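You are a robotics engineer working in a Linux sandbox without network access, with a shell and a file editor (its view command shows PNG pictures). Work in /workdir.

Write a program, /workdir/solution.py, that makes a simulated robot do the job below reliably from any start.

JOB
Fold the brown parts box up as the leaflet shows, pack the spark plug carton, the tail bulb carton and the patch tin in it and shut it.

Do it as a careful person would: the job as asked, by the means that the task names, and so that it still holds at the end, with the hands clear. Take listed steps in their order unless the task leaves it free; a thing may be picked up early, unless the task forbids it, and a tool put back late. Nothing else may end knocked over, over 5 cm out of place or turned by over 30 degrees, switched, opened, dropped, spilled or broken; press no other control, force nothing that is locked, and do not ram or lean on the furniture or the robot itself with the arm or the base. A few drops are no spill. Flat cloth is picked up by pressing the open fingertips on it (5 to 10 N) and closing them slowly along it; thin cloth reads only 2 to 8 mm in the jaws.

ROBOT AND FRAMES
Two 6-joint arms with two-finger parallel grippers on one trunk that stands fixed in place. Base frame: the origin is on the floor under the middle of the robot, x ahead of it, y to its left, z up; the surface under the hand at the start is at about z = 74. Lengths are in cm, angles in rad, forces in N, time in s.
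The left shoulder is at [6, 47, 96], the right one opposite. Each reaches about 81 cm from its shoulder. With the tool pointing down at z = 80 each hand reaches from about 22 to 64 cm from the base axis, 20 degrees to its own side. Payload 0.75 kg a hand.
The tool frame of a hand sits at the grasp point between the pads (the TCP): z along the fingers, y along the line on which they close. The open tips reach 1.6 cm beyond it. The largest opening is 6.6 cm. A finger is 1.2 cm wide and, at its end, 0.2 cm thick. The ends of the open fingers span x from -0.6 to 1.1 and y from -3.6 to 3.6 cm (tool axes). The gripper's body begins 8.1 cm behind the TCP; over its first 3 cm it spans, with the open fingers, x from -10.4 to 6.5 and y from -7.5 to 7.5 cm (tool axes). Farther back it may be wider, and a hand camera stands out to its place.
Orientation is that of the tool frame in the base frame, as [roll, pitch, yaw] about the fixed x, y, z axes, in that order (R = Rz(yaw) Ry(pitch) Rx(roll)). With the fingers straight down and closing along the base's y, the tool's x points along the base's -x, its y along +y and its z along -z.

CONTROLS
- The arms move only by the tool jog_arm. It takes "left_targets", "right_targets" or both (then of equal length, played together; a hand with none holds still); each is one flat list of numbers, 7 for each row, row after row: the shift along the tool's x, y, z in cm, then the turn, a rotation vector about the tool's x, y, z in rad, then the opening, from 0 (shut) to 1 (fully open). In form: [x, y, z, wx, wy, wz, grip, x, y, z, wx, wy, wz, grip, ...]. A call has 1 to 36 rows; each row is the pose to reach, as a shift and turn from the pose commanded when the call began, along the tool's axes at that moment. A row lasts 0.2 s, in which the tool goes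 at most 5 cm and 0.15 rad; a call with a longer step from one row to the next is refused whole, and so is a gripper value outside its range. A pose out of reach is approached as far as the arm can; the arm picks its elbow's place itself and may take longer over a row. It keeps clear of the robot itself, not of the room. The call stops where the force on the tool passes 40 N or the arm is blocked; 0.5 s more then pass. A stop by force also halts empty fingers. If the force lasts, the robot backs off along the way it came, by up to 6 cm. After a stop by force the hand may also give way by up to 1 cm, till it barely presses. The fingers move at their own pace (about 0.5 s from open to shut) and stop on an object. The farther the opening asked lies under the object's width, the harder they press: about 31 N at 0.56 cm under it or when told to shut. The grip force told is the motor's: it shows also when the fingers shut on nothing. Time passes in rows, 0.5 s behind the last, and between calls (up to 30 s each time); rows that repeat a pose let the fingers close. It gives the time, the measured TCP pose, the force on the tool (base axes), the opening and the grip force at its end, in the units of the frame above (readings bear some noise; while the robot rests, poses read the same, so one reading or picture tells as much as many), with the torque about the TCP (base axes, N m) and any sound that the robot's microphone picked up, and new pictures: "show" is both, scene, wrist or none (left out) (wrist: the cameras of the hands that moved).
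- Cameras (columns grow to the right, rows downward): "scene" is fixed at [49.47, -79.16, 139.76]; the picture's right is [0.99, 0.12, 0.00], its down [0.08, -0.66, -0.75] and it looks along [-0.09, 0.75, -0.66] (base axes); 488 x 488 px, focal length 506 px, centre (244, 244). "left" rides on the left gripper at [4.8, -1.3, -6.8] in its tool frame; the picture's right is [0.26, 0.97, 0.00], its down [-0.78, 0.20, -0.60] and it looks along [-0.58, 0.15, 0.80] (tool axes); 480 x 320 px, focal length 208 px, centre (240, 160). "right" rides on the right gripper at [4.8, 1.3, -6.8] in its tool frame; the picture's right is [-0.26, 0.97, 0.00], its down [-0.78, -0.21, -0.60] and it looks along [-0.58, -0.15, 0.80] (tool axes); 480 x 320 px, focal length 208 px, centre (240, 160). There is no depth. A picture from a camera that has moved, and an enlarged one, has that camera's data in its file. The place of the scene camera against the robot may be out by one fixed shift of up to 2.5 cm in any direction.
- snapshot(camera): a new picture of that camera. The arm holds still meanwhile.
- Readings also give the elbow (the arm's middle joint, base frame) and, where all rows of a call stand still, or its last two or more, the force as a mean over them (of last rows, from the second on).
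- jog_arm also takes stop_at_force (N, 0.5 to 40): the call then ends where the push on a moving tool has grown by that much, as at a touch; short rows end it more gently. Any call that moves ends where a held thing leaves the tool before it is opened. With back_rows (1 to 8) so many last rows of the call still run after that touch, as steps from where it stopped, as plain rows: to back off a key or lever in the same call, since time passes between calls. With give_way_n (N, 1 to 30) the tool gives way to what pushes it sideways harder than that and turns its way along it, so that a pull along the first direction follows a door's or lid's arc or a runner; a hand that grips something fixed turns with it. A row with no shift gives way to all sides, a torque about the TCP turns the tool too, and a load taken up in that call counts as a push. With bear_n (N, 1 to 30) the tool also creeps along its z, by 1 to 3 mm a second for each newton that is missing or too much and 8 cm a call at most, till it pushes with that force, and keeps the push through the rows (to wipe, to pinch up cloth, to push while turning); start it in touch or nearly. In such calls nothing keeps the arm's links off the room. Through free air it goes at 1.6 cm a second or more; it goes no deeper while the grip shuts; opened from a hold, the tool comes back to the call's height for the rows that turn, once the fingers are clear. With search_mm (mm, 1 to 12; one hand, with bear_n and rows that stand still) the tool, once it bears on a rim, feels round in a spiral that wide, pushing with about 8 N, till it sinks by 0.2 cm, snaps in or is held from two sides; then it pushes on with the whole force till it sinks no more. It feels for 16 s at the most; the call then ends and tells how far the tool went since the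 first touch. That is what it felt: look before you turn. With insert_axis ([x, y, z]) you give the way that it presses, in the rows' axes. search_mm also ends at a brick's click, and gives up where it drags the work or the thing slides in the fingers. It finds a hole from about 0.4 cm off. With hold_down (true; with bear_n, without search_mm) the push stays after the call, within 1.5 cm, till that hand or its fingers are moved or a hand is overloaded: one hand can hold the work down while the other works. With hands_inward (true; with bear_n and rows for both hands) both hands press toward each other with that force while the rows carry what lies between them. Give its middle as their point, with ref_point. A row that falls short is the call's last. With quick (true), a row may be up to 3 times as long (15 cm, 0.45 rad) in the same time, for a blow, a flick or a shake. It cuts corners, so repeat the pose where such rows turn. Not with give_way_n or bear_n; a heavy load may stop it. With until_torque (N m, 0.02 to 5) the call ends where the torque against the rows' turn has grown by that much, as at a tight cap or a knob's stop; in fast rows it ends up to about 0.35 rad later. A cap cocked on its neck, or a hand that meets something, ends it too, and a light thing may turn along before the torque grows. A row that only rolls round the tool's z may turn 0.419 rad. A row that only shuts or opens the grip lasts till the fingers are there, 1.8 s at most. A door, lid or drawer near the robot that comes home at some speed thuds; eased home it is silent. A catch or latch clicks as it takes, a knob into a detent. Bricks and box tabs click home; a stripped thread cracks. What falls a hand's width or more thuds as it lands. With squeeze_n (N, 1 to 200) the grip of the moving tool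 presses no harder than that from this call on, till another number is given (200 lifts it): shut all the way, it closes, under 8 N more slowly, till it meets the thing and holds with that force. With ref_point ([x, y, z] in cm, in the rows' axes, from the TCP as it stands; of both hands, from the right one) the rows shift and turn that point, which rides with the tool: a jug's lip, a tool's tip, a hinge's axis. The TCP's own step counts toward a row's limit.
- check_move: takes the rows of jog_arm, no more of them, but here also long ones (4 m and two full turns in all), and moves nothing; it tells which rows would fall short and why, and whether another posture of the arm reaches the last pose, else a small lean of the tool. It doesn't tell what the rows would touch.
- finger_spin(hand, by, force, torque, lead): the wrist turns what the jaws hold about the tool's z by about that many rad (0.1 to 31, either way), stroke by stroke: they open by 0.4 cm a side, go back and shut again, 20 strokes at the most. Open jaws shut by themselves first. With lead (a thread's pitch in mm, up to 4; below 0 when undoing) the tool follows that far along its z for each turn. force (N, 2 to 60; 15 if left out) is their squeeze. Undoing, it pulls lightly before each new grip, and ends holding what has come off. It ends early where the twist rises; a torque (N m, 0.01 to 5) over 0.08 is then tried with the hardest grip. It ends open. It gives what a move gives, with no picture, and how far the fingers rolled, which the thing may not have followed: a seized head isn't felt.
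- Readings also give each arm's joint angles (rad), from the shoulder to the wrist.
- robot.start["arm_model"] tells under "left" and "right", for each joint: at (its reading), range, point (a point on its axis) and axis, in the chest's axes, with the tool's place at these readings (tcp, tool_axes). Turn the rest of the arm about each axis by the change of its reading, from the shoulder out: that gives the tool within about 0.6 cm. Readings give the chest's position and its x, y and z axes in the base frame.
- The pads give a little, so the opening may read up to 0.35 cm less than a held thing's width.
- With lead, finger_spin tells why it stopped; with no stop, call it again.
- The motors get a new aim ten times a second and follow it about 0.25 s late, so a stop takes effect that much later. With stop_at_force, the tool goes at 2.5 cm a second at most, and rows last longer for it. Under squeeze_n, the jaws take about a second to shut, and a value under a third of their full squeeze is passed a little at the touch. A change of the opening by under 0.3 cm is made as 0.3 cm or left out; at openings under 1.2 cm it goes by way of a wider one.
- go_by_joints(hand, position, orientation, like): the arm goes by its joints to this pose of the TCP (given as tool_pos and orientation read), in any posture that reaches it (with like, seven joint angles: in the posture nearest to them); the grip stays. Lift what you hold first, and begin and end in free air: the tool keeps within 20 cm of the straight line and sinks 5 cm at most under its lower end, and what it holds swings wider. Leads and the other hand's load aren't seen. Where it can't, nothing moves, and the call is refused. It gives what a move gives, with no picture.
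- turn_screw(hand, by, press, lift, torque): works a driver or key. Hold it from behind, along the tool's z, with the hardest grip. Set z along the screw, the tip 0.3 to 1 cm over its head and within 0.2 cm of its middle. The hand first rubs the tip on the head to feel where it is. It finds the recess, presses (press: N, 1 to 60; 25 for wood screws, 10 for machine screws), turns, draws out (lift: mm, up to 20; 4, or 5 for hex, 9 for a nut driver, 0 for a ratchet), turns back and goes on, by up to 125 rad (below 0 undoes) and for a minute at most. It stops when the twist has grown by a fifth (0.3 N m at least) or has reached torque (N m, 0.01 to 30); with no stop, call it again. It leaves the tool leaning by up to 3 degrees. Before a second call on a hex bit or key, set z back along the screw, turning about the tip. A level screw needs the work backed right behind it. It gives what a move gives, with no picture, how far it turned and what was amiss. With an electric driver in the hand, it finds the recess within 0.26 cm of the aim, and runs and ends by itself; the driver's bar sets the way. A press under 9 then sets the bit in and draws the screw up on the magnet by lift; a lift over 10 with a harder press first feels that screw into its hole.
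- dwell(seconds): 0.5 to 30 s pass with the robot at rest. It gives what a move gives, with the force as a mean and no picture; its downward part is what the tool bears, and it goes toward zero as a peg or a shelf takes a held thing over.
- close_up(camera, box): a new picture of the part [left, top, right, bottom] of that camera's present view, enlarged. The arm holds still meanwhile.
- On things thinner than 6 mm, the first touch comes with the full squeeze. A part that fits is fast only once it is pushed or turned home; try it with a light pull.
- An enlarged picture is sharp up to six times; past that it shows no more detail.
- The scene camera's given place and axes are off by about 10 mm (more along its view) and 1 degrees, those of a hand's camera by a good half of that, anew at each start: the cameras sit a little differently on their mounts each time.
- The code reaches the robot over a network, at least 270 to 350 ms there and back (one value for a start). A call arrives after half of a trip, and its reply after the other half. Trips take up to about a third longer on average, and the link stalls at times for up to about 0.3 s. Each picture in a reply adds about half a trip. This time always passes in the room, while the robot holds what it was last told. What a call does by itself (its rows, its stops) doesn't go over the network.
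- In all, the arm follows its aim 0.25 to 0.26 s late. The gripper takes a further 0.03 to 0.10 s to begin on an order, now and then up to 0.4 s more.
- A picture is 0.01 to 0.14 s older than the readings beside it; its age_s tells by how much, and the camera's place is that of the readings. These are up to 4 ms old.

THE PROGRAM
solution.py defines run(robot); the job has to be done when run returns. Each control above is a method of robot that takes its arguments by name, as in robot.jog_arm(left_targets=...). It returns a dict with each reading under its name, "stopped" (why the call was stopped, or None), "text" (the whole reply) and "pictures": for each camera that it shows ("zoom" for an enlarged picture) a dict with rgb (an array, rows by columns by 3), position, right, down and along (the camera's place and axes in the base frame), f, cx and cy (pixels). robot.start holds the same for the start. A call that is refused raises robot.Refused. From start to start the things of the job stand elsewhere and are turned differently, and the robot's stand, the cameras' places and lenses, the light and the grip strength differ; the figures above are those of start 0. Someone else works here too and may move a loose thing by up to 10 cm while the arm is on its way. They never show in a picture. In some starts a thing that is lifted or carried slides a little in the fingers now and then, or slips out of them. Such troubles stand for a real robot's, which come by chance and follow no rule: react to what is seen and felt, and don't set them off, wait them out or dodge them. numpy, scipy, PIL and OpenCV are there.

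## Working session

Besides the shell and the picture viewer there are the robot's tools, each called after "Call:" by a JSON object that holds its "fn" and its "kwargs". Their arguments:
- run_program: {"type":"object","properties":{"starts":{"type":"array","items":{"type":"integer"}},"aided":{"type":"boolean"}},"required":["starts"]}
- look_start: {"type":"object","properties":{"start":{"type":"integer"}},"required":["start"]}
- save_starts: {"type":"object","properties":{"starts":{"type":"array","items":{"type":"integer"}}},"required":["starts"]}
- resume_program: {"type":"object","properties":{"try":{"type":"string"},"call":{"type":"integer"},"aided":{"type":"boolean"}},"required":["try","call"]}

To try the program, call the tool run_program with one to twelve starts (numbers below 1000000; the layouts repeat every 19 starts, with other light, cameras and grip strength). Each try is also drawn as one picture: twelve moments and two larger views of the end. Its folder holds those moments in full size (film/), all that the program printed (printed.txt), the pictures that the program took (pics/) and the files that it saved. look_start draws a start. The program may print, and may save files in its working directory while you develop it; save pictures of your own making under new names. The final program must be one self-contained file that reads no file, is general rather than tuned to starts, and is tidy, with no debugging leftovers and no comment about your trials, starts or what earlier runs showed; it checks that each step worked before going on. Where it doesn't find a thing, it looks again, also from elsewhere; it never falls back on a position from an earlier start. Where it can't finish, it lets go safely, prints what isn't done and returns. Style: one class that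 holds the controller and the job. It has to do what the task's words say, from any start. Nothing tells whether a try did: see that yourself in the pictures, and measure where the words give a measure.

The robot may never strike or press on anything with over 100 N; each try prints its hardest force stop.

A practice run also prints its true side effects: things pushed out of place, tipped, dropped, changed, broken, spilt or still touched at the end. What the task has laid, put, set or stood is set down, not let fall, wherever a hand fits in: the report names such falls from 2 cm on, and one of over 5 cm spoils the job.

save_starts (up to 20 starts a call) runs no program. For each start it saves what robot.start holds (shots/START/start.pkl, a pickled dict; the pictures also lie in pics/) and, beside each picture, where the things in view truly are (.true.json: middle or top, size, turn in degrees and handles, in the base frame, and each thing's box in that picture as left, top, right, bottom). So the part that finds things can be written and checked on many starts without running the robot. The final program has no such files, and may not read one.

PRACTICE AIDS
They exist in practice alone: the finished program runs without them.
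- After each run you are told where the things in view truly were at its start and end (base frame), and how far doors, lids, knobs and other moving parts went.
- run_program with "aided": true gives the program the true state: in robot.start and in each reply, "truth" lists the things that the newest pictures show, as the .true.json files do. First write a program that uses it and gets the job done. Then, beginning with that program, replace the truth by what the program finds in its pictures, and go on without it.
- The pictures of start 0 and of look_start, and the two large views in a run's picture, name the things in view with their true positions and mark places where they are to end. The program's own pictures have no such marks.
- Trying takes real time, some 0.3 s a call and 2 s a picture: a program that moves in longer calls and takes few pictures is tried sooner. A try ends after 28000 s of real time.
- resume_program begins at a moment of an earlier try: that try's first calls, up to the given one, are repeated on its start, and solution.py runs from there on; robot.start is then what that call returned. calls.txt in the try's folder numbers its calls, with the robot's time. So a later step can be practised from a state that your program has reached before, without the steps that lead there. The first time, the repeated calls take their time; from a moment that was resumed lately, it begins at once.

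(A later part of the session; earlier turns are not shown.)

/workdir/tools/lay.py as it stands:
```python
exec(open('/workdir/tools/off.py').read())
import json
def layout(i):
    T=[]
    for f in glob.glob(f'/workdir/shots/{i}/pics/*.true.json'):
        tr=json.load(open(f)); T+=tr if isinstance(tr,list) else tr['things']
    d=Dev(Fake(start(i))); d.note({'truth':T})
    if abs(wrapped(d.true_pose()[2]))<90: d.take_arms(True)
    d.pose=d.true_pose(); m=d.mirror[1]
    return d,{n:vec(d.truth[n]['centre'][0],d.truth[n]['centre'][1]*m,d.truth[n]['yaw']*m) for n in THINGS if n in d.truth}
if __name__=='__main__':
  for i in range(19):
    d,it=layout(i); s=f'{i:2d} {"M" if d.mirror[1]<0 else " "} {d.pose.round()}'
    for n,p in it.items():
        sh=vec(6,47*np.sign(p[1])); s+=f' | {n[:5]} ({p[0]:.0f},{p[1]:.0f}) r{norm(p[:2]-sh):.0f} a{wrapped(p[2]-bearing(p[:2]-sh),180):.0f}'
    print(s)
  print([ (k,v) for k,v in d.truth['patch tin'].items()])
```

```bash
cd /workdir; sed -i "s/    def seat_tabs(s,p): .*/    def press_wall(s): super().press_wall(); s.clicks=2/" tools/mock.py; cd /tmp && python3 /workdir/tools/mock.py 'range(19)' 'clear_table fold_sides fold_ears fold_front fold_lid_flaps raise_back pack shut' 2>&1 | sed -E 's/[0-9]+ [a-z_]+; //g' | cut -c1-160
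```

```text
0 t=1076 calls 362 looks 51 0 [] 
1 t=1074 calls 361 looks 51 0 [] 
2 t=1085 calls 364 looks 51 0 [] 
3 t=1105 calls 372 looks 51 0 [] 
4 t=1101 calls 372 looks 51 0 [] 
5 t=1082 calls 364 looks 51 2 [('', 'right', array([ 29.,  -1., 105.]), array([1.11, 0.66, 0.63, 0.  , 1.88, 1.11]), np.float64(0.0))] 
6 t=1105 calls 372 looks 51 0 [] 
7 t=1088 calls 365 looks 51 0 [] 
8 t=1075 calls 362 looks 51 0 [] 
9 t=1082 calls 364 looks 51 0 [] 
10 t=1106 calls 375 looks 51 0 [] 
11 t=1035 calls 345 looks 50 0 [] 
12 t=1102 calls 373 looks 51 0 [] 
13 t=1064 calls 356 looks 51 0 [] 
14 t=1103 calls 373 looks 51 0 [] 
15 t=1101 calls 373 looks 51 0 [] 
16 t=1105 calls 372 looks 51 0 [] 
17 t=1103 calls 372 looks 51 0 [] 
18 t=1086 calls 364 looks 51 0 [] 
```

Call:
{"fn": "run_program", "kwargs": {"starts": [22,25,26,27,29,36,37,23,24,28,32,34], "aided": true}}

```text
start 22: the program ran to its end; ended at 1832 s after 759 calls; force stops 0; side effects: none; picture: runs/084_start22/film.png
truly, at the start (base frame, cm): brown parts box middle [45.1, 3.0, 74.1], turned -168.0 degrees; spark plug carton middle [37.4, 37.3, 75.2], turned -154.0 degrees; brown parts box inside top [45.2, 2.8, 74.3], turned -168.0 degrees; tail bulb carton middle [46.9, 32.6, 75.3], turned -95.0 degrees; patch tin middle [31.0, -23.9, 75.0], turned 3.0 degrees; brown parts box right side middle [33.2, 0.5, 74.1], turned to 0.0 degrees (shut 90.0, open 0.0); brown parts box right back ear middle [35.2, -9.4, 74.1], turned to 0.0 degrees (shut 90.0, open 0.0); brown parts box back wall middle [47.2, -7.0, 74.1], turned to -0.0 degrees (shut 90.0, open 0.0); brown parts box right front ear middle [31.1, 10.6, 74.1], turned to -0.0 degrees (shut 90.0, open 0.0); brown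 parts box right lid wing middle [38.3, -19.1, 74.1], turned to 0.0 degrees (shut 90.0, open 0.0); brown parts box front wall middle [43.1, 13.0, 74.1], turned to -0.0 degrees (shut 90.0, open 0.0); brown parts box lid middle [49.1, -16.6, 74.1], turned to 0.0 degrees (shut 90.0, open 0.0); brown parts box inner wall middle [41.9, 18.6, 74.1], turned to -0.0 degrees (shut 90.0, open 0.0); brown parts box wall top middle [42.5, 15.8, 74.1], turned to -0.0 degrees (shut 90.0, open 0.0); brown parts box left side middle [57.1, 5.4, 74.1], turned to 0.0 degrees (shut 90.0, open 0.0); brown parts box left back ear middle [59.1, -4.6, 74.1], turned to 0.0 degrees (shut 90.0, open 0.0)
truly, at the end (base frame, cm): brown parts box inside top [40.7, 0.4, 74.3], turned 180.0 degrees
truly, parts that move: brown parts box right side turns from 90 (shut) to 0 (open) degrees: 0 at the start, 0 to 146.5 on the way, 89.4 at the end; brown parts box right back ear turns from 90 (shut) to 0 (open) degrees: 0 at the start, -27.9 to 150.7 on the way, 89.7 at the end; brown parts box back wall turns from 90 (shut) to 0 (open) degrees: -0 at the start, -1.8 to 90.5 on the way, 90.2 at the end; brown parts box right front ear turns from 90 (shut) to 0 (open) degrees: -0 at the start, -27.9 to 151.2 on the way, 89.6 at the end; brown parts box right lid wing turns from 90 (shut) to 0 (open) degrees: 0 at the start, 0 to 160.3 on the way, 94 at the end; brown parts box front wall turns from 90 (shut) to 0 (open) degrees: -0 at the start, -2.5 to 90.8 on the way, 89.5 at the end; brown parts box lid turns from 90 (shut) to 0 (open) degrees: 0 at the start, -0.6 to 91.9 on the way, 91.9 at the end; brown parts box inner wall turns from 90 (shut) to 0 (open) degrees: -0 at the start, -0.8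 to 108.5 on the way, 97.6 at the end
38 calibrate; 80 clear_table; 283 fold_sides; 367 fold_ears; 419 fold_front; 590 fold_lid_flaps; 624 raise_back; 702 pack; 757 shut; END back=90? lid=92? flap=88? nw=94? fw=95? box(40.7,0.6,180)t0

start 25: the program ran to its end; ended at 2232 s after 975 calls; force stops 1, the hardest at 40 N; side effects: none; picture: runs/084_start25/film.png
truly, at the start (base frame, cm): brown parts box middle [47.3, 9.0, 74.1], turned 149.0 degrees; spark plug carton middle [37.5, 33.4, 75.2], turned 68.0 degrees; brown parts box inside top [47.2, 8.8, 74.3], turned 149.0 degrees; tail bulb carton middle [57.8, 36.0, 75.3], turned 88.0 degrees; patch tin middle [50.1, -28.6, 75.0], turned -137.0 degrees; brown parts box lid middle [37.2, -8.2, 74.1], turned to 0.0 degrees (shut 90.0, open 0.0); brown parts box right lid wing middle [27.4, -2.8, 74.1], turned to 0.0 degrees (shut 90.0, open 0.0); brown parts box lid flap middle [32.5, -16.2, 74.1], turned to 0.0 degrees (shut 90.0, open 0.0); brown parts box back wall middle [42.1, 0.2, 74.1], turned to -0.0 degrees (shut 90.0, open 0.0); brown parts box left lid wing middle [46.6, -14.1, 74.1], turned to 0.0 degrees (shut 90.0, open 0.0); brown parts box right back ear middle [31.6, 6.4, 74.1], turned to 0.0 degrees (shut 90.0, open 0.0); brown parts box left back ear middle [52.7, -6.0, 74.1], turned to 0.0 degrees (shut 90.0, open 0.0); brown parts box right front ear middle [42.0, 24.0, 74.1], turned to -0.0 degrees (shut 90.0, open 0.0); brown parts box right side middle [36.8, 15.2, 74.1], turned to 0.0 degrees (shut 90.0, open 0.0); brown parts box left side middle [57.8, 2.8, 74.1], turned to 0.0 degrees (shut 90.0, open 0.0); brown parts box front wall middle [52.5, 17.8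, 74.1], turned to -0.0 degrees (shut 90.0, open 0.0)
truly, at the end (base frame, cm): brown parts box middle [39.9, 1.3, 74.1], turned -178.0 degrees; spark plug carton middle [40.6, -0.1, 75.5], turned -88.0 degrees; brown parts box inside top [39.9, 1.1, 74.3], turned -178.0 degrees; tail bulb carton middle [44.9, -0.7, 75.6], turned -88.0 degrees; patch tin middle [35.5, -0.6, 75.3], turned -89.0 degrees; brown parts box lid flap middle [40.8, -26.3, 77.0], turned to 70.9 degrees (shut 90.0, open 0.0); brown parts box right lid wing middle [31.5, -19.1, 76.6], turned to 95.1 degrees (shut 90.0, open 0.0); brown parts box lid middle [40.5, -18.6, 74.7], turned to -0.2 degrees (shut 90.0, open 0.0); brown parts box left lid wing middle [49.6, -18.5, 76.6], turned to 93.3 degrees (shut 90.0, open 0.0)
truly, parts that move: brown parts box lid turns from 90 (shut) to 0 (open) degrees: 0 at the start, -3.4 to 12.2 on the way, -0.2 at the end; brown parts box right lid wing turns from 90 (shut) to 0 (open) degrees: 0 at the start, 0 to 162.6 on the way, 95.1 at the end; brown parts box lid flap turns from 90 (shut) to 0 (open) degrees: 0 at the start, 0 to 138.1 on the way, 70.9 at the end; brown parts box back wall turns from 90 (shut) to 0 (open) degrees: -0 at the start, -2.7 to 53.3 on the way, 2.6 at the end; brown parts box left lid wing turns from 90 (shut) to 0 (open) degrees: 0 at the start, 0 to 159.2 on the way, 93.3 at the end; brown parts box right back ear turns from 90 (shut) to 0 (open) degrees: 0 at the start, -25.1 to 150.9 on the way, 87.1 at the end; brown parts box left back ear turns from 90 (shut) to 0 (open) degrees: 0 at the start, -21.6 to 152.2 on the way, 87.9 at the end; brown parts box right front ear turns from 90 (shut) to 0 (open) degrees: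 -0 at the start, -25.1 to 151.9 on the way, 89.6 at the end
40 calibrate; 88 clear_table; 266 WITHDRAW the hand was stopped; 349 fold_sides; 432 fold_ears; 527 fold_front; 685 fold_lid_flaps; 718 raise_back; 799 pack; 973 shut; END back=3? flap=71 nw=95 fw=93 box(39.9,1.3,182)t0

start 26: the program ran to its end; ended at 1747 s after 732 calls; force stops 0; side effects: none; picture: runs/084_start26/film.png
truly, at the start (base frame, cm): brown parts box middle [39.2, 11.3, 74.1], turned -149.0 degrees; spark plug carton middle [32.6, 51.9, 75.2], turned 81.0 degrees; brown parts box inside top [39.3, 11.1, 74.3], turned -149.0 degrees; tail bulb carton middle [59.4, 38.6, 75.3], turned 76.0 degrees; patch tin middle [42.4, -25.3, 75.0], turned -12.0 degrees; brown parts box right back ear middle [33.9, -3.7, 74.1], turned to 0.0 degrees (shut 90.0, open 0.0); brown parts box right lid wing middle [39.9, -11.8, 74.1], turned to 0.0 degrees (shut 90.0, open 0.0); brown parts box right side middle [28.7, 5.1, 74.1], turned to 0.0 degrees (shut 90.0, open 0.0); brown parts box back wall middle [44.4, 2.5, 74.1], turned to -0.0 degrees (shut 90.0, open 0.0); brown parts box lid middle [49.4, -5.9, 74.1], turned to 0.0 degrees (shut 90.0, open 0.0); brown parts box inner wall middle [31.1, 25.0, 74.1], turned to -0.0 degrees (shut 90.0, open 0.0); brown parts box wall top middle [32.6, 22.6, 74.1], turned to -0.0 degrees (shut 90.0, open 0.0); brown parts box right front ear middle [23.5, 13.9, 74.1], turned to -0.0 degrees (shut 90.0, open 0.0); brown parts box front wall middle [34.0, 20.1, 74.1], turned to -0.0 degrees (shut 90.0, open 0.0); brown parts box lid flap middle [54.1, -13.8, 74.1], turned to 0.0 degrees (shut 90.0, open 0.0); brown parts box left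 front ear middle [44.6, 26.3, 74.1], turned to -0.0 degrees (shut 90.0, open 0.0)
truly, at the end (base frame, cm): brown parts box middle [40.5, 0.3, 74.1], turned 180.0 degrees; brown parts box inside top [40.5, 0.2, 74.3], turned 180.0 degrees; brown parts box right back ear middle [33.7, -7.0, 76.7], turned to 89.5 degrees (shut 90.0, open 0.0)
truly, parts that move: brown parts box right back ear turns from 90 (shut) to 0 (open) degrees: 0 at the start, -27.9 to 150.9 on the way, 89.5 at the end; brown parts box right lid wing turns from 90 (shut) to 0 (open) degrees: 0 at the start, 0 to 162.9 on the way, 97 at the end; brown parts box right side turns from 90 (shut) to 0 (open) degrees: 0 at the start, 0 to 146.7 on the way, 89.8 at the end; brown parts box back wall turns from 90 (shut) to 0 (open) degrees: -0 at the start, -3 to 90.5 on the way, 87.7 at the end; brown parts box lid turns from 90 (shut) to 0 (open) degrees: 0 at the start, -0.5 to 94.8 on the way, 94.8 at the end; brown parts box inner wall turns from 90 (shut) to 0 (open) degrees: -0 at the start, -0 to 109 on the way, 96.9 at the end; brown parts box wall top turns from 90 (shut) to 0 (open) degrees: -0 at the start, -0 to 97.4 on the way, 82.3 at the end; brown parts box right front ear turns from 90 (shut) to 0 (open) degrees: -0 at the start, -27.9 to 151.6 on the way, 89.6 at the end
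46 calibrate; 73 clear_table; 302 fold_sides; 385 fold_ears; 430 fold_front; 566 fold_lid_flaps; 601 raise_back; 680 pack; 730 shut; END back=88? lid=95? flap=85? nw=97? fw=92? box(40.5,0.3,180)t0

start 27: the program ran to its end; ended at 2716 s after 1297 calls; force stops 5, the hardest at 52 N; side effects: none; picture: runs/084_start27/film.png
truly, at the start (base frame, cm): brown parts box middle [41.2, -2.1, 74.1], turned -157.0 degrees; spark plug carton middle [38.1, 38.7, 75.2], turned 15.0 degrees; brown parts box inside top [41.3, -2.2, 74.3], turned -157.0 degrees; tail bulb carton middle [47.7, 28.5, 75.3], turned -175.0 degrees; patch tin middle [49.1, -41.9, 75.0], turned 65.0 degrees; brown parts box inner wall middle [35.0, 12.7, 74.1], turned to -0.0 degrees (shut 90.0, open 0.0); brown parts box wall top middle [36.1, 10.0, 74.1], turned to -0.0 degrees (shut 90.0, open 0.0); brown parts box right side middle [29.9, -6.8, 74.1], turned to 0.0 degrees (shut 90.0, open 0.0); brown parts box front wall middle [37.2, 7.4, 74.1], turned to -0.0 degrees (shut 90.0, open 0.0); brown parts box right back ear middle [33.9, -16.1, 74.1], turned to 0.0 degrees (shut 90.0, open 0.0); brown parts box left front ear middle [48.5, 12.1, 74.1], turned to -0.0 degrees (shut 90.0, open 0.0); brown parts box back wall middle [45.1, -11.5, 74.1], turned to -0.0 degrees (shut 90.0, open 0.0); brown parts box right front ear middle [26.0, 2.7, 74.1], turned to -0.0 degrees (shut 90.0, open 0.0); brown parts box right lid wing middle [38.7, -25.0, 74.1], turned to 0.0 degrees (shut 90.0, open 0.0); brown parts box lid middle [48.9, -20.4, 74.1], turned to 0.0 degrees (shut 90.0, open 0.0); brown parts box left side middle [52.5, 2.7, 74.1], turned to 0.0 degrees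 (shut 90.0, open 0.0)
truly, at the end (base frame, cm): brown parts box middle [38.7, -1.9, 74.2], turned -177.0 degrees; spark plug carton middle [43.6, 47.4, 75.2], turned 0.0 degrees; brown parts box inside top [38.7, -2.0, 74.3], turned -177.0 degrees; tail bulb carton middle [53.0, 47.5, 75.3], turned -180.0 degrees; patch tin middle [49.1, -41.9, 75.0], turned 65.0 degrees; brown parts box lid flap middle [40.4, -31.0, 74.2], turned to 1.0 degrees (shut 90.0, open 0.0); brown parts box right lid wing middle [28.8, -22.7, 74.2], turned to 0.2 degrees (shut 90.0, open 0.0); brown parts box lid middle [39.9, -21.8, 74.1], turned to 0.0 degrees (shut 90.0, open 0.0); brown parts box left lid wing middle [51.0, -21.4, 74.2], turned to 0.5 degrees (shut 90.0, open 0.0); brown parts box right back ear middle [32.2, -9.8, 76.9], turned to 86.4 degrees (shut 90.0, open 0.0); brown parts box back wall middle [39.3, -12.1, 74.2], turned to -0.0 degrees (shut 90.0, open 0.0); brown parts box wall top middle [38.1, 9.0, 78.5], turned to 32.5 degrees (shut 90.0, open 0.0); brown parts box inner wall middle [38.2, 6.6, 79.7], turned to 76.4 degrees (shut 90.0, open 0.0)
truly, parts that move: brown parts box inner wall turns from 90 (shut) to 0 (open) degrees: -0 at the start, -0 to 128 on the way, 76.4 at the end; brown parts box wall top turns from 90 (shut) to 0 (open) degrees: -0 at the start, -2.1 to 60.4 on the way, 32.5 at the end; brown parts box right side turns from 90 (shut) to 0 (open) degrees: 0 at the start, 0 to 145.5 on the way, 86.4 at the end; brown parts box front wall turns from 90 (shut) to 0 (open) degrees: -0 at the start, -2.1 to 91 on the way, 51.8 at the end; brown parts box right back ear turns from 90 (shut) to 0 (open) degrees: 0 at the start, -25.6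 to 151.7 on the way, 86.4 at the end; brown parts box left front ear turns from 90 (shut) to 0 (open) degrees: -0 at the start, -14.2 to 147.4 on the way, 86 at the end; brown parts box back wall turns from 90 (shut) to 0 (open) degrees: -0 at the start, -1.9 to 1.4 on the way, -0 at the end; brown parts box right front ear turns from 90 (shut) to 0 (open) degrees: -0 at the start, -25.6 to 150.9 on the way, 87.7 at the end
40 calibrate; 66 clear_table; 289 fold_sides; 373 fold_ears; 647 WITHDRAW the front wall does not lock; 793 WITHDRAW the hand was stopped; 897 WITHDRAW the hand was stopped; 1058 WITHDRAW the hand was stopped; 1148 WITHDRAW the hand was stopped; 1290 WITHDRAW the hand was stopped; 1296 FAILED fold_front the hand was stopped front=52? top=32 inner=76 ns=86? nfe=88? nbe=86 fs=83? ffe=86? fbe=85? box(38.7,-1.9,183)t0

start 29: the program ran to its end; ended at 1924 s after 805 calls; force stops 0; side effects: none; picture: runs/084_start29/film.png
truly, at the start (base frame, cm): brown parts box middle [44.5, -3.0, 74.1], turned 15.0 degrees; spark plug carton middle [59.0, 29.3, 75.2], turned 5.0 degrees; brown parts box inside top [44.4, -2.9, 74.3], turned 15.0 degrees; tail bulb carton middle [40.6, 37.1, 75.3], turned -39.0 degrees; patch tin middle [52.8, -35.8, 75.0], turned 39.0 degrees; brown parts box left lid wing middle [28.4, 13.6, 74.1], turned to 0.0 degrees (shut 90.0, open 0.0); brown parts box lid middle [39.2, 16.2, 74.1], turned to 0.0 degrees (shut 90.0, open 0.0); brown parts box left back ear middle [30.0, 3.6, 74.1], turned to 0.0 degrees (shut 90.0, open 0.0); brown parts box back wall middle [41.8, 6.9, 74.1], turned to -0.0 degrees (shut 90.0, open 0.0); brown parts box lid flap middle [36.8, 25.1, 74.1], turned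 to 0.0 degrees (shut 90.0, open 0.0); brown parts box left side middle [32.7, -6.2, 74.1], turned to 0.0 degrees (shut 90.0, open 0.0); brown parts box right lid wing middle [49.9, 19.4, 74.1], turned to 0.0 degrees (shut 90.0, open 0.0); brown parts box left front ear middle [35.4, -16.1, 74.1], turned to -0.0 degrees (shut 90.0, open 0.0); brown parts box right back ear middle [53.6, 10.0, 74.1], turned to 0.0 degrees (shut 90.0, open 0.0); brown parts box front wall middle [47.1, -12.9, 74.1], turned to -0.0 degrees (shut 90.0, open 0.0); brown parts box wall top middle [47.9, -15.7, 74.1], turned to -0.0 degrees (shut 90.0, open 0.0)
truly, at the end (base frame, cm): brown parts box middle [41.3, -0.2, 74.1], turned 0.0 degrees
truly, parts that move: brown parts box left lid wing turns from 90 (shut) to 0 (open) degrees: 0 at the start, 0 to 162 on the way, 94.9 at the end; brown parts box lid turns from 90 (shut) to 0 (open) degrees: 0 at the start, -0.9 to 93.3 on the way, 93.3 at the end; brown parts box left back ear turns from 90 (shut) to 0 (open) degrees: 0 at the start, -36.5 to 151.5 on the way, 89.5 at the end; brown parts box back wall turns from 90 (shut) to 0 (open) degrees: -0 at the start, -1.7 to 90.5 on the way, 87.6 at the end; brown parts box lid flap turns from 90 (shut) to 0 (open) degrees: 0 at the start, 0 to 108.5 on the way, 86.4 at the end; brown parts box left side turns from 90 (shut) to 0 (open) degrees: 0 at the start, 0 to 148.9 on the way, 89.9 at the end; brown parts box right lid wing turns from 90 (shut) to 0 (open) degrees: 0 at the start, 0 to 159.4 on the way, 94.7 at the end; brown parts box left front ear turns from 90 (shut) to 0 (open) degrees: -0 at the start, -36.6 to 152 on the way, 89.6 at the end
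44 calibrate; 98 clear_table; 311 fold_sides; 393 fold_ears; 441 fold_front; 643 fold_lid_flaps; 677 raise_back; 754 pack; 803 shut; END back=88? lid=93? flap=86? nw=95? fw=95? box(41.3,0.2,180)t0

start 36: the program ran to its end; ended at 2013 s after 879 calls; force stops 0; side effects: none; picture: runs/084_start36/film.png
truly, at the start (base frame, cm): brown parts box middle [39.6, 4.1, 74.1], turned -160.0 degrees; spark plug carton middle [32.5, 31.2, 75.2], turned 96.0 degrees; brown parts box inside top [39.6, 4.0, 74.3], turned -160.0 degrees; tail bulb carton middle [46.8, 35.1, 75.3], turned -47.0 degrees; patch tin middle [33.7, -30.9, 75.0], turned 126.0 degrees; brown parts box right back ear middle [31.5, -9.5, 74.1], turned to 0.0 degrees (shut 90.0, open 0.0); brown parts box back wall middle [43.0, -5.5, 74.1], turned to -0.0 degrees (shut 90.0, open 0.0); brown parts box right side middle [28.1, 0.1, 74.1], turned to 0.0 degrees (shut 90.0, open 0.0); brown parts box right lid wing middle [35.8, -18.7, 74.1], turned to 0.0 degrees (shut 90.0, open 0.0); brown parts box lid middle [46.2, -14.6, 74.1], turned to 0.0 degrees (shut 90.0, open 0.0); brown parts box left front ear middle [47.7, 17.9, 74.1], turned to -0.0 degrees (shut 90.0, open 0.0); brown parts box inner wall middle [34.3, 19.2, 74.1], turned to -0.0 degrees (shut 90.0, open 0.0); brown parts box right front ear middle [24.7, 9.7, 74.1], turned to -0.0 degrees (shut 90.0, open 0.0); brown parts box wall top middle [35.2, 16.5, 74.1], turned to -0.0 degrees (shut 90.0, open 0.0); brown parts box left back ear middle [54.5, -1.4, 74.1], turned to 0.0 degrees (shut 90.0, open 0.0); brown parts box front wall middle [36.2, 13.8, 74.1], turned to -0.0 degrees (shut 90.0, open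 0.0)
truly, at the end (base frame, cm): brown parts box middle [41.5, 2.8, 74.1], turned -175.0 degrees; brown parts box inside top [41.5, 2.6, 74.3], turned -175.0 degrees; brown parts box wall top middle [40.8, 10.1, 79.3], turned to 87.4 degrees (shut 90.0, open 0.0); brown parts box front wall middle [40.8, 10.5, 76.7], turned to 89.4 degrees (shut 90.0, open 0.0); brown parts box inner wall middle [40.8, 9.7, 76.8], turned to 91.8 degrees (shut 90.0, open 0.0)
truly, parts that move: brown parts box right back ear turns from 90 (shut) to 0 (open) degrees: 0 at the start, -22.4 to 151.2 on the way, 89.4 at the end; brown parts box back wall turns from 90 (shut) to 0 (open) degrees: -0 at the start, -1.8 to 90.5 on the way, 87.6 at the end; brown parts box right side turns from 90 (shut) to 0 (open) degrees: 0 at the start, 0 to 144.3 on the way, 89.6 at the end; brown parts box right lid wing turns from 90 (shut) to 0 (open) degrees: 0 at the start, 0 to 157.9 on the way, 92.4 at the end; brown parts box lid turns from 90 (shut) to 0 (open) degrees: 0 at the start, -0.5 to 93.5 on the way, 93.2 at the end; brown parts box left front ear turns from 90 (shut) to 0 (open) degrees: -0 at the start, -25.6 to 150.2 on the way, 89.6 at the end; brown parts box inner wall turns from 90 (shut) to 0 (open) degrees: -0 at the start, -0 to 108.4 on the way, 91.8 at the end; brown parts box right front ear turns from 90 (shut) to 0 (open) degrees: -0 at the start, -22.4 to 150.8 on the way, 89.6 at the end
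36 calibrate; 85 clear_table; 154 WITHDRAW the box could not be drawn into place; 385 fold_sides; 470 fold_ears; 528 fold_front; 674 fold_lid_flaps; 710 raise_back; 786 pack; 877 shut; END back=88? lid=93? flap=87? nw=92? fw=95? box(41.5,2.8,185)t0

start 37: the program ran to its end; ended at 1551 s after 658 calls; force stops 0; side effects: none; picture: runs/084_start37/film.png
truly, at the start (base frame, cm): brown parts box middle [45.6, 20.7, 74.1], turned 167.0 degrees; spark plug carton middle [69.8, 33.7, 75.2], turned -106.0 degrees; brown parts box inside top [45.6, 20.6, 74.3], turned 167.0 degrees; tail bulb carton middle [50.7, 45.6, 75.3], turned -37.0 degrees; patch tin middle [47.0, -32.1, 75.0], turned -114.0 degrees; brown parts box right lid wing middle [30.3, 3.5, 74.1], turned to 0.0 degrees (shut 90.0, open 0.0); brown parts box lid flap middle [39.1, -7.7, 74.1], turned to 0.0 degrees (shut 90.0, open 0.0); brown parts box lid middle [41.2, 1.3, 74.1], turned to -0.0 degrees (shut 90.0, open 0.0); brown parts box right back ear middle [31.5, 13.5, 74.1], turned to 0.0 degrees (shut 90.0, open 0.0); brown parts box back wall middle [43.3, 10.8, 74.1], turned to -0.0 degrees (shut 90.0, open 0.0); brown parts box right front ear middle [36.0, 33.4, 74.1], turned to -0.0 degrees (shut 90.0, open 0.0); brown parts box front wall middle [47.9, 30.7, 74.1], turned to -0.0 degrees (shut 90.0, open 0.0); brown parts box wall top middle [48.5, 33.5, 74.1], turned to -0.0 degrees (shut 90.0, open 0.0); brown parts box right side middle [33.7, 23.4, 74.1], turned to -0.0 degrees (shut 90.0, open 0.0); brown parts box inner wall middle [49.1, 36.3, 74.1], turned to -0.0 degrees (shut 90.0, open 0.0); brown parts box left lid wing middle [52.0, -1.5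, 74.1], turned to 0.0 degrees (shut 90.0, open 0.0)
truly, at the end (base frame, cm): brown parts box middle [41.0, 0.1, 74.1], turned 180.0 degrees; brown parts box inside top [41.0, 0.0, 74.3], turned 180.0 degrees; brown parts box wall top middle [41.0, 7.5, 79.3], turned to 82.2 degrees (shut 90.0, open 0.0); brown parts box right back ear middle [34.1, -7.2, 76.7], turned to 89.6 degrees (shut 90.0, open 0.0)
truly, parts that move: brown parts box right lid wing turns from 90 (shut) to 0 (open) degrees: 0 at the start, 0 to 153.6 on the way, 89.6 at the end; brown parts box lid flap turns from 90 (shut) to 0 (open) degrees: 0 at the start, 0 to 112.8 on the way, 87.6 at the end; brown parts box lid turns from 90 (shut) to 0 (open) degrees: -0 at the start, -0.8 to 92.6 on the way, 92.6 at the end; brown parts box right back ear turns from 90 (shut) to 0 (open) degrees: 0 at the start, -26.4 to 149.6 on the way, 89.6 at the end; brown parts box back wall turns from 90 (shut) to 0 (open) degrees: -0 at the start, -2 to 90.5 on the way, 90 at the end; brown parts box right front ear turns from 90 (shut) to 0 (open) degrees: -0 at the start, -26.4 to 151.4 on the way, 89.6 at the end; brown parts box front wall turns from 90 (shut) to 0 (open) degrees: -0 at the start, -0.8 to 90.7 on the way, 89.5 at the end; brown parts box wall top turns from 90 (shut) to 0 (open) degrees: -0 at the start, -0.2 to 97.6 on the way, 82.2 at the end
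38 calibrate; 69 clear_table; 227 fold_sides; 298 fold_ears; 345 fold_front; 492 fold_lid_flaps; 527 raise_back; 603 pack; 656 shut; END back=90? lid=93? flap=88? nw=90? fw=92? box(41.0,0.1,180)t0

start 23: the program ran to its end; ended at 1966 s after 802 calls; force stops 0; side effects: none; picture: runs/084_start23/film.png
truly, at the start (base frame, cm): brown parts box middle [46.8, 9.3, 74.1], turned 155.0 degrees; spark plug carton middle [33.9, 34.6, 75.2], turned 39.0 degrees; brown parts box inside top [46.8, 9.1, 74.3], turned 155.0 degrees; tail bulb carton middle [43.3, 35.3, 75.3], turned -34.0 degrees; patch tin middle [54.6, -27.5, 75.0], turned -180.0 degrees; brown parts box right lid wing middle [28.2, -4.4, 74.1], turned to 0.0 degrees (shut 90.0, open 0.0); brown parts box right back ear middle [31.5, 5.2, 74.1], turned to 0.0 degrees (shut 90.0, open 0.0); brown parts box lid middle [38.4, -8.8, 74.1], turned to 0.0 degrees (shut 90.0, open 0.0); brown parts box back wall middle [42.5, 0.0, 74.1], turned to -0.0 degrees (shut 90.0, open 0.0); brown parts box right front ear middle [40.1, 23.7, 74.1], turned to -0.0 degrees (shut 90.0, open 0.0); brown parts box lid flap middle [34.5, -17.2, 74.1], turned to 0.0 degrees (shut 90.0, open 0.0); brown parts box right side middle [35.8, 14.4, 74.1], turned to 0.0 degrees (shut 90.0, open 0.0); brown parts box inner wall middle [53.6, 23.8, 74.1], turned to -0.0 degrees (shut 90.0, open 0.0); brown parts box wall top middle [52.4, 21.2, 74.1], turned to -0.0 degrees (shut 90.0, open 0.0); brown parts box front wall middle [51.2, 18.6, 74.1], turned to -0.0 degrees (shut 90.0, open 0.0); brown parts box left lid wing middle [48.4, -13.8, 74.1], turned to 0.0 degrees (shut 90.0, open 0.0)
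truly, at the end (base frame, cm): brown parts box middle [40.4, 0.6, 74.1], turned 180.0 degrees; brown parts box inside top [40.4, 0.4, 74.3], turned 180.0 degrees; brown parts box right back ear middle [33.5, -6.7, 76.7], turned to 89.7 degrees (shut 90.0, open 0.0)
truly, parts that move: brown parts box right lid wing turns from 90 (shut) to 0 (open) degrees: 0 at the start, 0 to 163.9 on the way, 97.5 at the end; brown parts box right back ear turns from 90 (shut) to 0 (open) degrees: 0 at the start, -42.9 to 151 on the way, 89.7 at the end; brown parts box lid turns from 90 (shut) to 0 (open) degrees: 0 at the start, -0.5 to 91.7 on the way, 91.7 at the end; brown parts box back wall turns from 90 (shut) to 0 (open) degrees: -0 at the start, -1.4 to 90.5 on the way, 90.1 at the end; brown parts box right front ear turns from 90 (shut) to 0 (open) degrees: -0 at the start, -43 to 151.8 on the way, 89.6 at the end; brown parts box lid flap turns from 90 (shut) to 0 (open) degrees: 0 at the start, 0 to 109.3 on the way, 88.6 at the end; brown parts box right side turns from 90 (shut) to 0 (open) degrees: 0 at the start, 0 to 150.4 on the way, 89.8 at the end; brown parts box inner wall turns from 90 (shut) to 0 (open) degrees: -0 at the start, -0.6 to 108.9 on the way, 98.5 at the end
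38 calibrate; 88 clear_table; 345 fold_sides; 426 fold_ears; 490 fold_front; 624 fold_lid_flaps; 658 raise_back; 747 pack; 800 shut; END back=90? lid=92? flap=89? nw=98? fw=92? box(40.4,0.6,180)t0

start 24: the program ran to its end; ended at 1768 s after 750 calls; force stops 0; side effects: none; picture: runs/084_start24/film.png
truly, at the start (base frame, cm): brown parts box middle [44.8, 17.2, 74.1], turned 150.0 degrees; spark plug carton middle [29.0, 36.7, 75.2], turned -131.0 degrees; brown parts box inside top [44.7, 17.0, 74.3], turned 150.0 degrees; tail bulb carton middle [54.2, 43.1, 75.3], turned -140.0 degrees; patch tin middle [48.5, -29.6, 75.0], turned -14.0 degrees; brown parts box right front ear middle [39.4, 32.1, 74.1], turned to -0.0 degrees (shut 90.0, open 0.0); brown parts box inner wall middle [52.8, 31.0, 74.1], turned to -0.0 degrees (shut 90.0, open 0.0); brown parts box wall top middle [51.4, 28.5, 74.1], turned to -0.0 degrees (shut 90.0, open 0.0); brown parts box front wall middle [49.9, 26.0, 74.1], turned to -0.0 degrees (shut 90.0, open 0.0); brown parts box lid middle [34.9, -0.1, 74.1], turned to 0.0 degrees (shut 90.0, open 0.0); brown parts box right lid wing middle [25.0, 5.2, 74.1], turned to 0.0 degrees (shut 90.0, open 0.0); brown parts box lid flap middle [30.2, -8.1, 74.1], turned to 0.0 degrees (shut 90.0, open 0.0); brown parts box right side middle [34.2, 23.3, 74.1], turned to 0.0 degrees (shut 90.0, open 0.0); brown parts box back wall middle [39.7, 8.3, 74.1], turned to -0.0 degrees (shut 90.0, open 0.0); brown parts box right back ear middle [29.2, 14.5, 74.1], turned to 0.0 degrees (shut 90.0, open 0.0); brown parts box left lid wing middle [44.4, -5.9, 74.1], turned to 0.0 degrees (shut 90.0, open 0.0)
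truly, at the end (base frame, cm): brown parts box inside top [40.6, 0.5, 74.3], turned -180.0 degrees; brown parts box wall top middle [40.6, 8.0, 79.3], turned to 80.8 degrees (shut 90.0, open 0.0)
truly, parts that move: brown parts box right front ear turns from 90 (shut) to 0 (open) degrees: -0 at the start, -5.1 to 152.1 on the way, 89.6 at the end; brown parts box inner wall turns from 90 (shut) to 0 (open) degrees: -0 at the start, -0 to 106.1 on the way, 98.3 at the end; brown parts box wall top turns from 90 (shut) to 0 (open) degrees: -0 at the start, -0.2 to 96.7 on the way, 80.8 at the end; brown parts box front wall turns from 90 (shut) to 0 (open) degrees: -0 at the start, -2.3 to 90.5 on the way, 89.5 at the end; brown parts box lid turns from 90 (shut) to 0 (open) degrees: 0 at the start, -0.9 to 91.3 on the way, 91.3 at the end; brown parts box right lid wing turns from 90 (shut) to 0 (open) degrees: 0 at the start, 0 to 157.2 on the way, 91.8 at the end; brown parts box lid flap turns from 90 (shut) to 0 (open) degrees: 0 at the start, 0 to 110.9 on the way, 88.9 at the end; brown parts box right side turns from 90 (shut) to 0 (open) degrees: 0 at the start, 0 to 137 on the way, 89.3 at the end
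38 calibrate; 66 clear_table; 269 fold_sides; 350 fold_ears; 448 fold_front; 585 fold_lid_flaps; 619 raise_back; 696 pack; 748 shut; END back=90? lid=91? flap=89? nw=92? fw=92? box(40.6,0.7,180)t0

start 28: the program ran to its end; ended at 1668 s after 713 calls; force stops 0; side effects: none; picture: runs/084_start28/film.png
truly, at the start (base frame, cm): brown parts box middle [43.6, 6.5, 74.1], turned -172.0 degrees; spark plug carton middle [57.2, 31.6, 75.2], turned 135.0 degrees; brown parts box inside top [43.7, 6.3, 74.3], turned -172.0 degrees; tail bulb carton middle [42.2, 47.0, 75.3], turned 47.0 degrees; patch tin middle [43.3, -35.9, 75.0], turned -130.0 degrees; brown parts box right back ear middle [33.0, -5.3, 74.1], turned to 0.0 degrees (shut 90.0, open 0.0); brown parts box right lid wing middle [35.5, -15.1, 74.1], turned to 0.0 degrees (shut 90.0, open 0.0); brown parts box back wall middle [45.1, -3.6, 74.1], turned to -0.0 degrees (shut 90.0, open 0.0); brown parts box right side middle [31.5, 4.8, 74.1], turned to 0.0 degrees (shut 90.0, open 0.0); brown parts box inner wall middle [41.4, 22.3, 74.1], turned to -0.0 degrees (shut 90.0, open 0.0); brown parts box lid middle [46.5, -13.2, 74.1], turned to 0.0 degrees (shut 90.0, open 0.0); brown parts box wall top middle [41.8, 19.5, 74.1], turned to -0.0 degrees (shut 90.0, open 0.0); brown parts box front wall middle [42.2, 16.6, 74.1], turned to -0.0 degrees (shut 90.0, open 0.0); brown parts box right front ear middle [30.1, 14.9, 74.1], turned to -0.0 degrees (shut 90.0, open 0.0); brown parts box lid flap middle [47.8, -22.4, 74.1], turned to 0.0 degrees (shut 90.0, open 0.0); brown parts box left front ear middle [54.3, 18.4, 74.1], turned to -0.0 degrees (shut 90.0, open 0.0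)
truly, at the end (base frame, cm): brown parts box middle [40.7, 0.5, 74.1], turned 179.0 degrees; brown parts box inside top [40.7, 0.4, 74.3], turned 179.0 degrees; brown parts box wall top middle [40.9, 7.9, 79.3], turned to 81.5 degrees (shut 90.0, open 0.0)
truly, parts that move: brown parts box right back ear turns from 90 (shut) to 0 (open) degrees: 0 at the start, -23.7 to 151.8 on the way, 89.6 at the end; brown parts box right lid wing turns from 90 (shut) to 0 (open) degrees: 0 at the start, 0 to 159.4 on the way, 95.1 at the end; brown parts box back wall turns from 90 (shut) to 0 (open) degrees: -0 at the start, -1.9 to 90.5 on the way, 90 at the end; brown parts box right side turns from 90 (shut) to 0 (open) degrees: 0 at the start, 0 to 144.8 on the way, 89.3 at the end; brown parts box inner wall turns from 90 (shut) to 0 (open) degrees: -0 at the start, -0.8 to 105.7 on the way, 97.6 at the end; brown parts box lid turns from 90 (shut) to 0 (open) degrees: 0 at the start, -0.3 to 91.6 on the way, 91.6 at the end; brown parts box wall top turns from 90 (shut) to 0 (open) degrees: -0 at the start, -0 to 97.6 on the way, 81.5 at the end; brown parts box front wall turns from 90 (shut) to 0 (open) degrees: -0 at the start, -3.6 to 90.6 on the way, 89.5 at the end
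38 calibrate; 68 clear_table; 285 fold_sides; 354 fold_ears; 410 fold_front; 534 fold_lid_flaps; 569 raise_back; 658 pack; 711 shut; END back=90? lid=92? flap=89? nw=95? fw=92? box(40.7,0.5,179)t0

start 32: the program ran to its end; ended at 1874 s after 792 calls; force stops 1, the hardest at 40 N; side effects: none; picture: runs/084_start32/film.png
truly, at the start (base frame, cm): brown parts box middle [45.4, 19.5, 74.1], turned 152.0 degrees; spark plug carton middle [53.9, 46.3, 75.2], turned 87.0 degrees; brown parts box inside top [45.3, 19.4, 74.3], turned 152.0 degrees; tail bulb carton middle [39.6, 42.8, 75.3], turned -116.0 degrees; patch tin middle [43.4, -30.0, 75.0], turned -143.0 degrees; brown parts box right lid wing middle [26.1, 6.7, 74.1], turned to 0.0 degrees (shut 90.0, open 0.0); brown parts box lid middle [36.2, 1.9, 74.1], turned to 0.0 degrees (shut 90.0, open 0.0); brown parts box lid flap middle [31.9, -6.3, 74.1], turned to 0.0 degrees (shut 90.0, open 0.0); brown parts box right back ear middle [29.9, 16.1, 74.1], turned to 0.0 degrees (shut 90.0, open 0.0); brown parts box back wall middle [40.7, 10.5, 74.1], turned to -0.0 degrees (shut 90.0, open 0.0); brown parts box right front ear middle [39.3, 34.3, 74.1], turned to -0.0 degrees (shut 90.0, open 0.0); brown parts box left lid wing middle [45.9, -3.6, 74.1], turned to 0.0 degrees (shut 90.0, open 0.0); brown parts box right side middle [34.6, 25.2, 74.1], turned to 0.0 degrees (shut 90.0, open 0.0); brown parts box left back ear middle [51.5, 4.9, 74.1], turned to 0.0 degrees (shut 90.0, open 0.0); brown parts box wall top middle [51.5, 31.1, 74.1], turned to -0.0 degrees (shut 90.0, open 0.0); brown parts box front wall middle [50.1, 28.6, 74.1], turned to -0.0 degrees (shut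 90.0, open 0.0)
truly, at the end (base frame, cm): brown parts box inside top [40.5, 0.0, 74.3], turned 180.0 degrees; brown parts box right back ear middle [33.6, -7.2, 76.7], turned to 89.6 degrees (shut 90.0, open 0.0)
truly, parts that move: brown parts box right lid wing turns from 90 (shut) to 0 (open) degrees: 0 at the start, 0 to 157.7 on the way, 92.1 at the end; brown parts box lid turns from 90 (shut) to 0 (open) degrees: 0 at the start, -1.4 to 92.8 on the way, 92.8 at the end; brown parts box lid flap turns from 90 (shut) to 0 (open) degrees: 0 at the start, 0 to 109.1 on the way, 87.2 at the end; brown parts box right back ear turns from 90 (shut) to 0 (open) degrees: 0 at the start, -26.8 to 151.6 on the way, 89.6 at the end; brown parts box back wall turns from 90 (shut) to 0 (open) degrees: -0 at the start, -2.3 to 90.5 on the way, 89.3 at the end; brown parts box right front ear turns from 90 (shut) to 0 (open) degrees: -0 at the start, -26.9 to 151.7 on the way, 89.6 at the end; brown parts box left lid wing turns from 90 (shut) to 0 (open) degrees: 0 at the start, 0 to 158.8 on the way, 93.9 at the end; brown parts box right side turns from 90 (shut) to 0 (open) degrees: 0 at the start, 0 to 145.6 on the way, 89.4 at the end
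38 calibrate; 53 clear_table; 281 fold_sides; 351 fold_ears; 461 fold_front; 625 fold_lid_flaps; 661 raise_back; 737 pack; 790 shut; END back=89? lid=93? flap=87? nw=92? fw=94? box(40.5,0.1,180)t0

start 34: the program ran to its end; ended at 1659 s after 713 calls; force stops 0; side effects: none; picture: runs/084_start34/film.png
truly, at the start (base frame, cm): brown parts box middle [39.9, 0.5, 74.1], turned -163.0 degrees; spark plug carton middle [39.3, 38.8, 75.2], turned 155.0 degrees; brown parts box inside top [39.9, 0.3, 74.3], turned -163.0 degrees; tail bulb carton middle [35.6, 28.6, 75.3], turned 108.0 degrees; patch tin middle [30.5, -37.9, 75.0], turned 158.0 degrees; brown parts box inner wall middle [35.2, 15.7, 74.1], turned to -0.0 degrees (shut 90.0, open 0.0); brown parts box wall top middle [36.0, 13.0, 74.1], turned to -0.0 degrees (shut 90.0, open 0.0); brown parts box front wall middle [36.9, 10.2, 74.1], turned to -0.0 degrees (shut 90.0, open 0.0); brown parts box left front ear middle [48.5, 13.8, 74.1], turned to -0.0 degrees (shut 90.0, open 0.0); brown parts box right side middle [28.2, -3.1, 74.1], turned to 0.0 degrees (shut 90.0, open 0.0); brown parts box right back ear middle [31.2, -12.8, 74.1], turned to 0.0 degrees (shut 90.0, open 0.0); brown parts box right front ear middle [25.2, 6.7, 74.1], turned to -0.0 degrees (shut 90.0, open 0.0); brown parts box left side middle [51.5, 4.0, 74.1], turned to 0.0 degrees (shut 90.0, open 0.0); brown parts box back wall middle [42.9, -9.3, 74.1], turned to -0.0 degrees (shut 90.0, open 0.0); brown parts box right lid wing middle [35.1, -22.2, 74.1], turned to 0.0 degrees (shut 90.0, open 0.0); brown parts box lid middle [45.7, -18.6, 74.1], turned to 0.0 degrees (shut 90.0, open 0.0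)
truly, at the end (base frame, cm): brown parts box inside top [40.9, 0.5, 74.3], turned 180.0 degrees
truly, parts that move: brown parts box inner wall turns from 90 (shut) to 0 (open) degrees: -0 at the start, -0 to 106.2 on the way, 97.5 at the end; brown parts box wall top turns from 90 (shut) to 0 (open) degrees: -0 at the start, -0 to 97.4 on the way, 81.6 at the end; brown parts box front wall turns from 90 (shut) to 0 (open) degrees: -0 at the start, -2.1 to 91 on the way, 89.5 at the end; brown parts box left front ear turns from 90 (shut) to 0 (open) degrees: -0 at the start, -21.6 to 150.6 on the way, 89.6 at the end; brown parts box right side turns from 90 (shut) to 0 (open) degrees: 0 at the start, 0 to 143.2 on the way, 89.3 at the end; brown parts box right back ear turns from 90 (shut) to 0 (open) degrees: 0 at the start, -19.3 to 151.3 on the way, 89.8 at the end; brown parts box right front ear turns from 90 (shut) to 0 (open) degrees: -0 at the start, -19.4 to 151.8 on the way, 89.6 at the end; brown parts box left side turns from 90 (shut) to 0 (open) degrees: 0 at the start, 0 to 144 on the way, 89.3 at the end
38 calibrate; 85 clear_table; 276 fold_sides; 362 fold_ears; 421 fold_front; 544 fold_lid_flaps; 579 raise_back; 657 pack; 711 shut; END back=90? lid=91? flap=89? nw=93? fw=90? box(40.9,0.7,180)t0
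```

```bash
cd /workdir; awk '/== +shut/{f=1} f' runs/084_start25/log.txt | grep -E "look|FAILED|done|END|STOP" | sed -E 's/ +/ /g; s/moved //; s/(front|top|inner|ns|fs|nfe|nbe|ffe|fbe|nw|fw)=[-0-9\/?]+ ?//g' | cut -c1-150 | head -24; grep -E "look \('flap|look \('back" runs/084_start25/log.txt | sed -E 's/pose .* share/sh/; s/(front|top|inner|ns|fs|nfe|nbe|ffe|fbe|nw|fw)=[-0-9\/?]+ ?//g' | cut -c1-120
```

```text
801 look () 0.1 pose [ 36.8 4.4 179.5] err [ 0.6 -0.34 -0.46] share 0.79 [59, 79, 69, 59, 55, 67] back=46/18 lid=34/-1 flap=52/57 
811 look () 0.3 pose [ 40.9 0.1 178.9] err [ 0.64 -0.51 -1.08] share 0.91 [76] back=50/18 lid=38/-1 flap=54/57 
824 look ('lid',) 0.2 pose [ 40.8 -0.1 179. ] err [ 0.37 -0.79 -1.04] share 0.91 [75] back=96/9 lid=12/-3 flap=54/138 
839 look () 1.5 pose [ 40.6 1.1 180.7] err [ 0.42 -0.65 -1.27] share 1.00 [28, 61, 70, 65] back=58/-0 lid=44/0 flap=52/71 
844 look () 0.1 pose [ 40.6 1. 180.9] err [ 0.38 -0.58 -1.15] share 0.84 [81, 69, 81, 64, 59, 74] back=59/3 lid=45/-0 flap=52/71 
857 look ('lid',) 0.1 pose [ 40.5 0.9 180.7] err [ 0.33 -0.69 -1.31] share 0.95 [79] back=93/3 lid=16/-2 flap=57/71 
868 look () 0.1 pose [ 40.5 0.9 180.6] err [ 0.35 -0.61 -1.36] share 0.98 [23, 42, 56, 52] back=58/-0 lid=44/0 flap=52/71 
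873 look () 0.1 pose [ 40.4 0.8 180.7] err [ 0.42 -0.59 -1.32] share 0.80 [76, 66, 76, 62, 60, 73] back=58/3 lid=45/-0 flap=52/71 
886 look ('lid',) 0.1 pose [ 40.4 0.7 180.6] err [ 0.36 -0.69 -1.4 ] share 0.92 [72] back=94/3 lid=8/-2 flap=57/71 
900 look () 0.1 pose [ 40.4 0.8 180.6] err [ 0.38 -0.63 -1.44] share 0.97 [19, 46, 59, 55] back=58/-0 lid=44/0 flap=52/71 
905 look () 0.0 pose [ 40.4 0.8 180.7] err [ 0.36 -0.62 -1.29] share 0.83 [76, 62, 76, 57, 62, 73] back=59/2 lid=46/-0 flap=52/71 
918 look ('lid',) 0.1 pose [ 40.3 0.7 180.6] err [ 0.34 -0.7 -1.39] share 0.96 [79] back=94/3 lid=16/-2 flap=57/71 
931 look () 0.1 pose [ 40.3 0.8 180.6] err [ 0.42 -0.64 -1.38] share 0.99 [21, 45, 58, 56] back=58/-0 lid=44/0 flap=52/71 
936 look () 0.1 pose [ 40.4 0.8 180.9] err [ 0.37 -0.62 -1.14] share 0.85 [77, 65, 77, 61, 62, 74] back=59/3 lid=45/-0 flap=52/71 
948 look ('lid',) 0.1 pose [ 40.4 0.7 180.8] err [ 0.36 -0.73 -1.24] share 0.94 [75] back=93/3 lid=12/-1 flap=57/71 
960 look () 0.1 pose [ 40.3 0.7 180.6] err [ 0.41 -0.63 -1.36] share 0.99 [21, 42, 56, 54] back=58/-0 lid=44/0 flap=52/71 
965 look () 0.1 pose [ 40.2 0.7 180.7] err [ 0.32 -0.61 -1.34] share 0.80 [66, 64, 66, 64, 61, 77] back=96/3 lid=92/-0 flap=90/71 
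972 look ('lid',) 0.3 pose [ 40.5 0.7 180.8] err [ 0.59 -0.59 -1.22] share 0.65 [30, -9, -11, -19, 30, 30, -11, -17, -20] back=95/3 lid=92/-0 flap=90/
973 done shut back=3? flap=71 box(39.9,1.3,182)t0
975 END back=3? flap=71 box(39.9,1.3,182)t0
639 look ('flap',) moved 0.1 sh 0.96 [117] 
651 look ('flap',) moved 0.4 sh 0.93 [111] flap=26/27 
662 look ('flap',) moved 0.2 sh 0.94 [107] flap=43/44 
671 look ('flap',) moved 2.3 sh 0.94 [99] flap=56/57 
685 look ('flap',) moved 0.2 sh 0.95 [109] flap=57/56 
703 look ('back',) moved 0.8 sh 0.92 [55] flap=57/56 
717 look ('back',) moved 0.5 sh 0.71 [25, 26, 27] back=84/18 flap=57/56 
```

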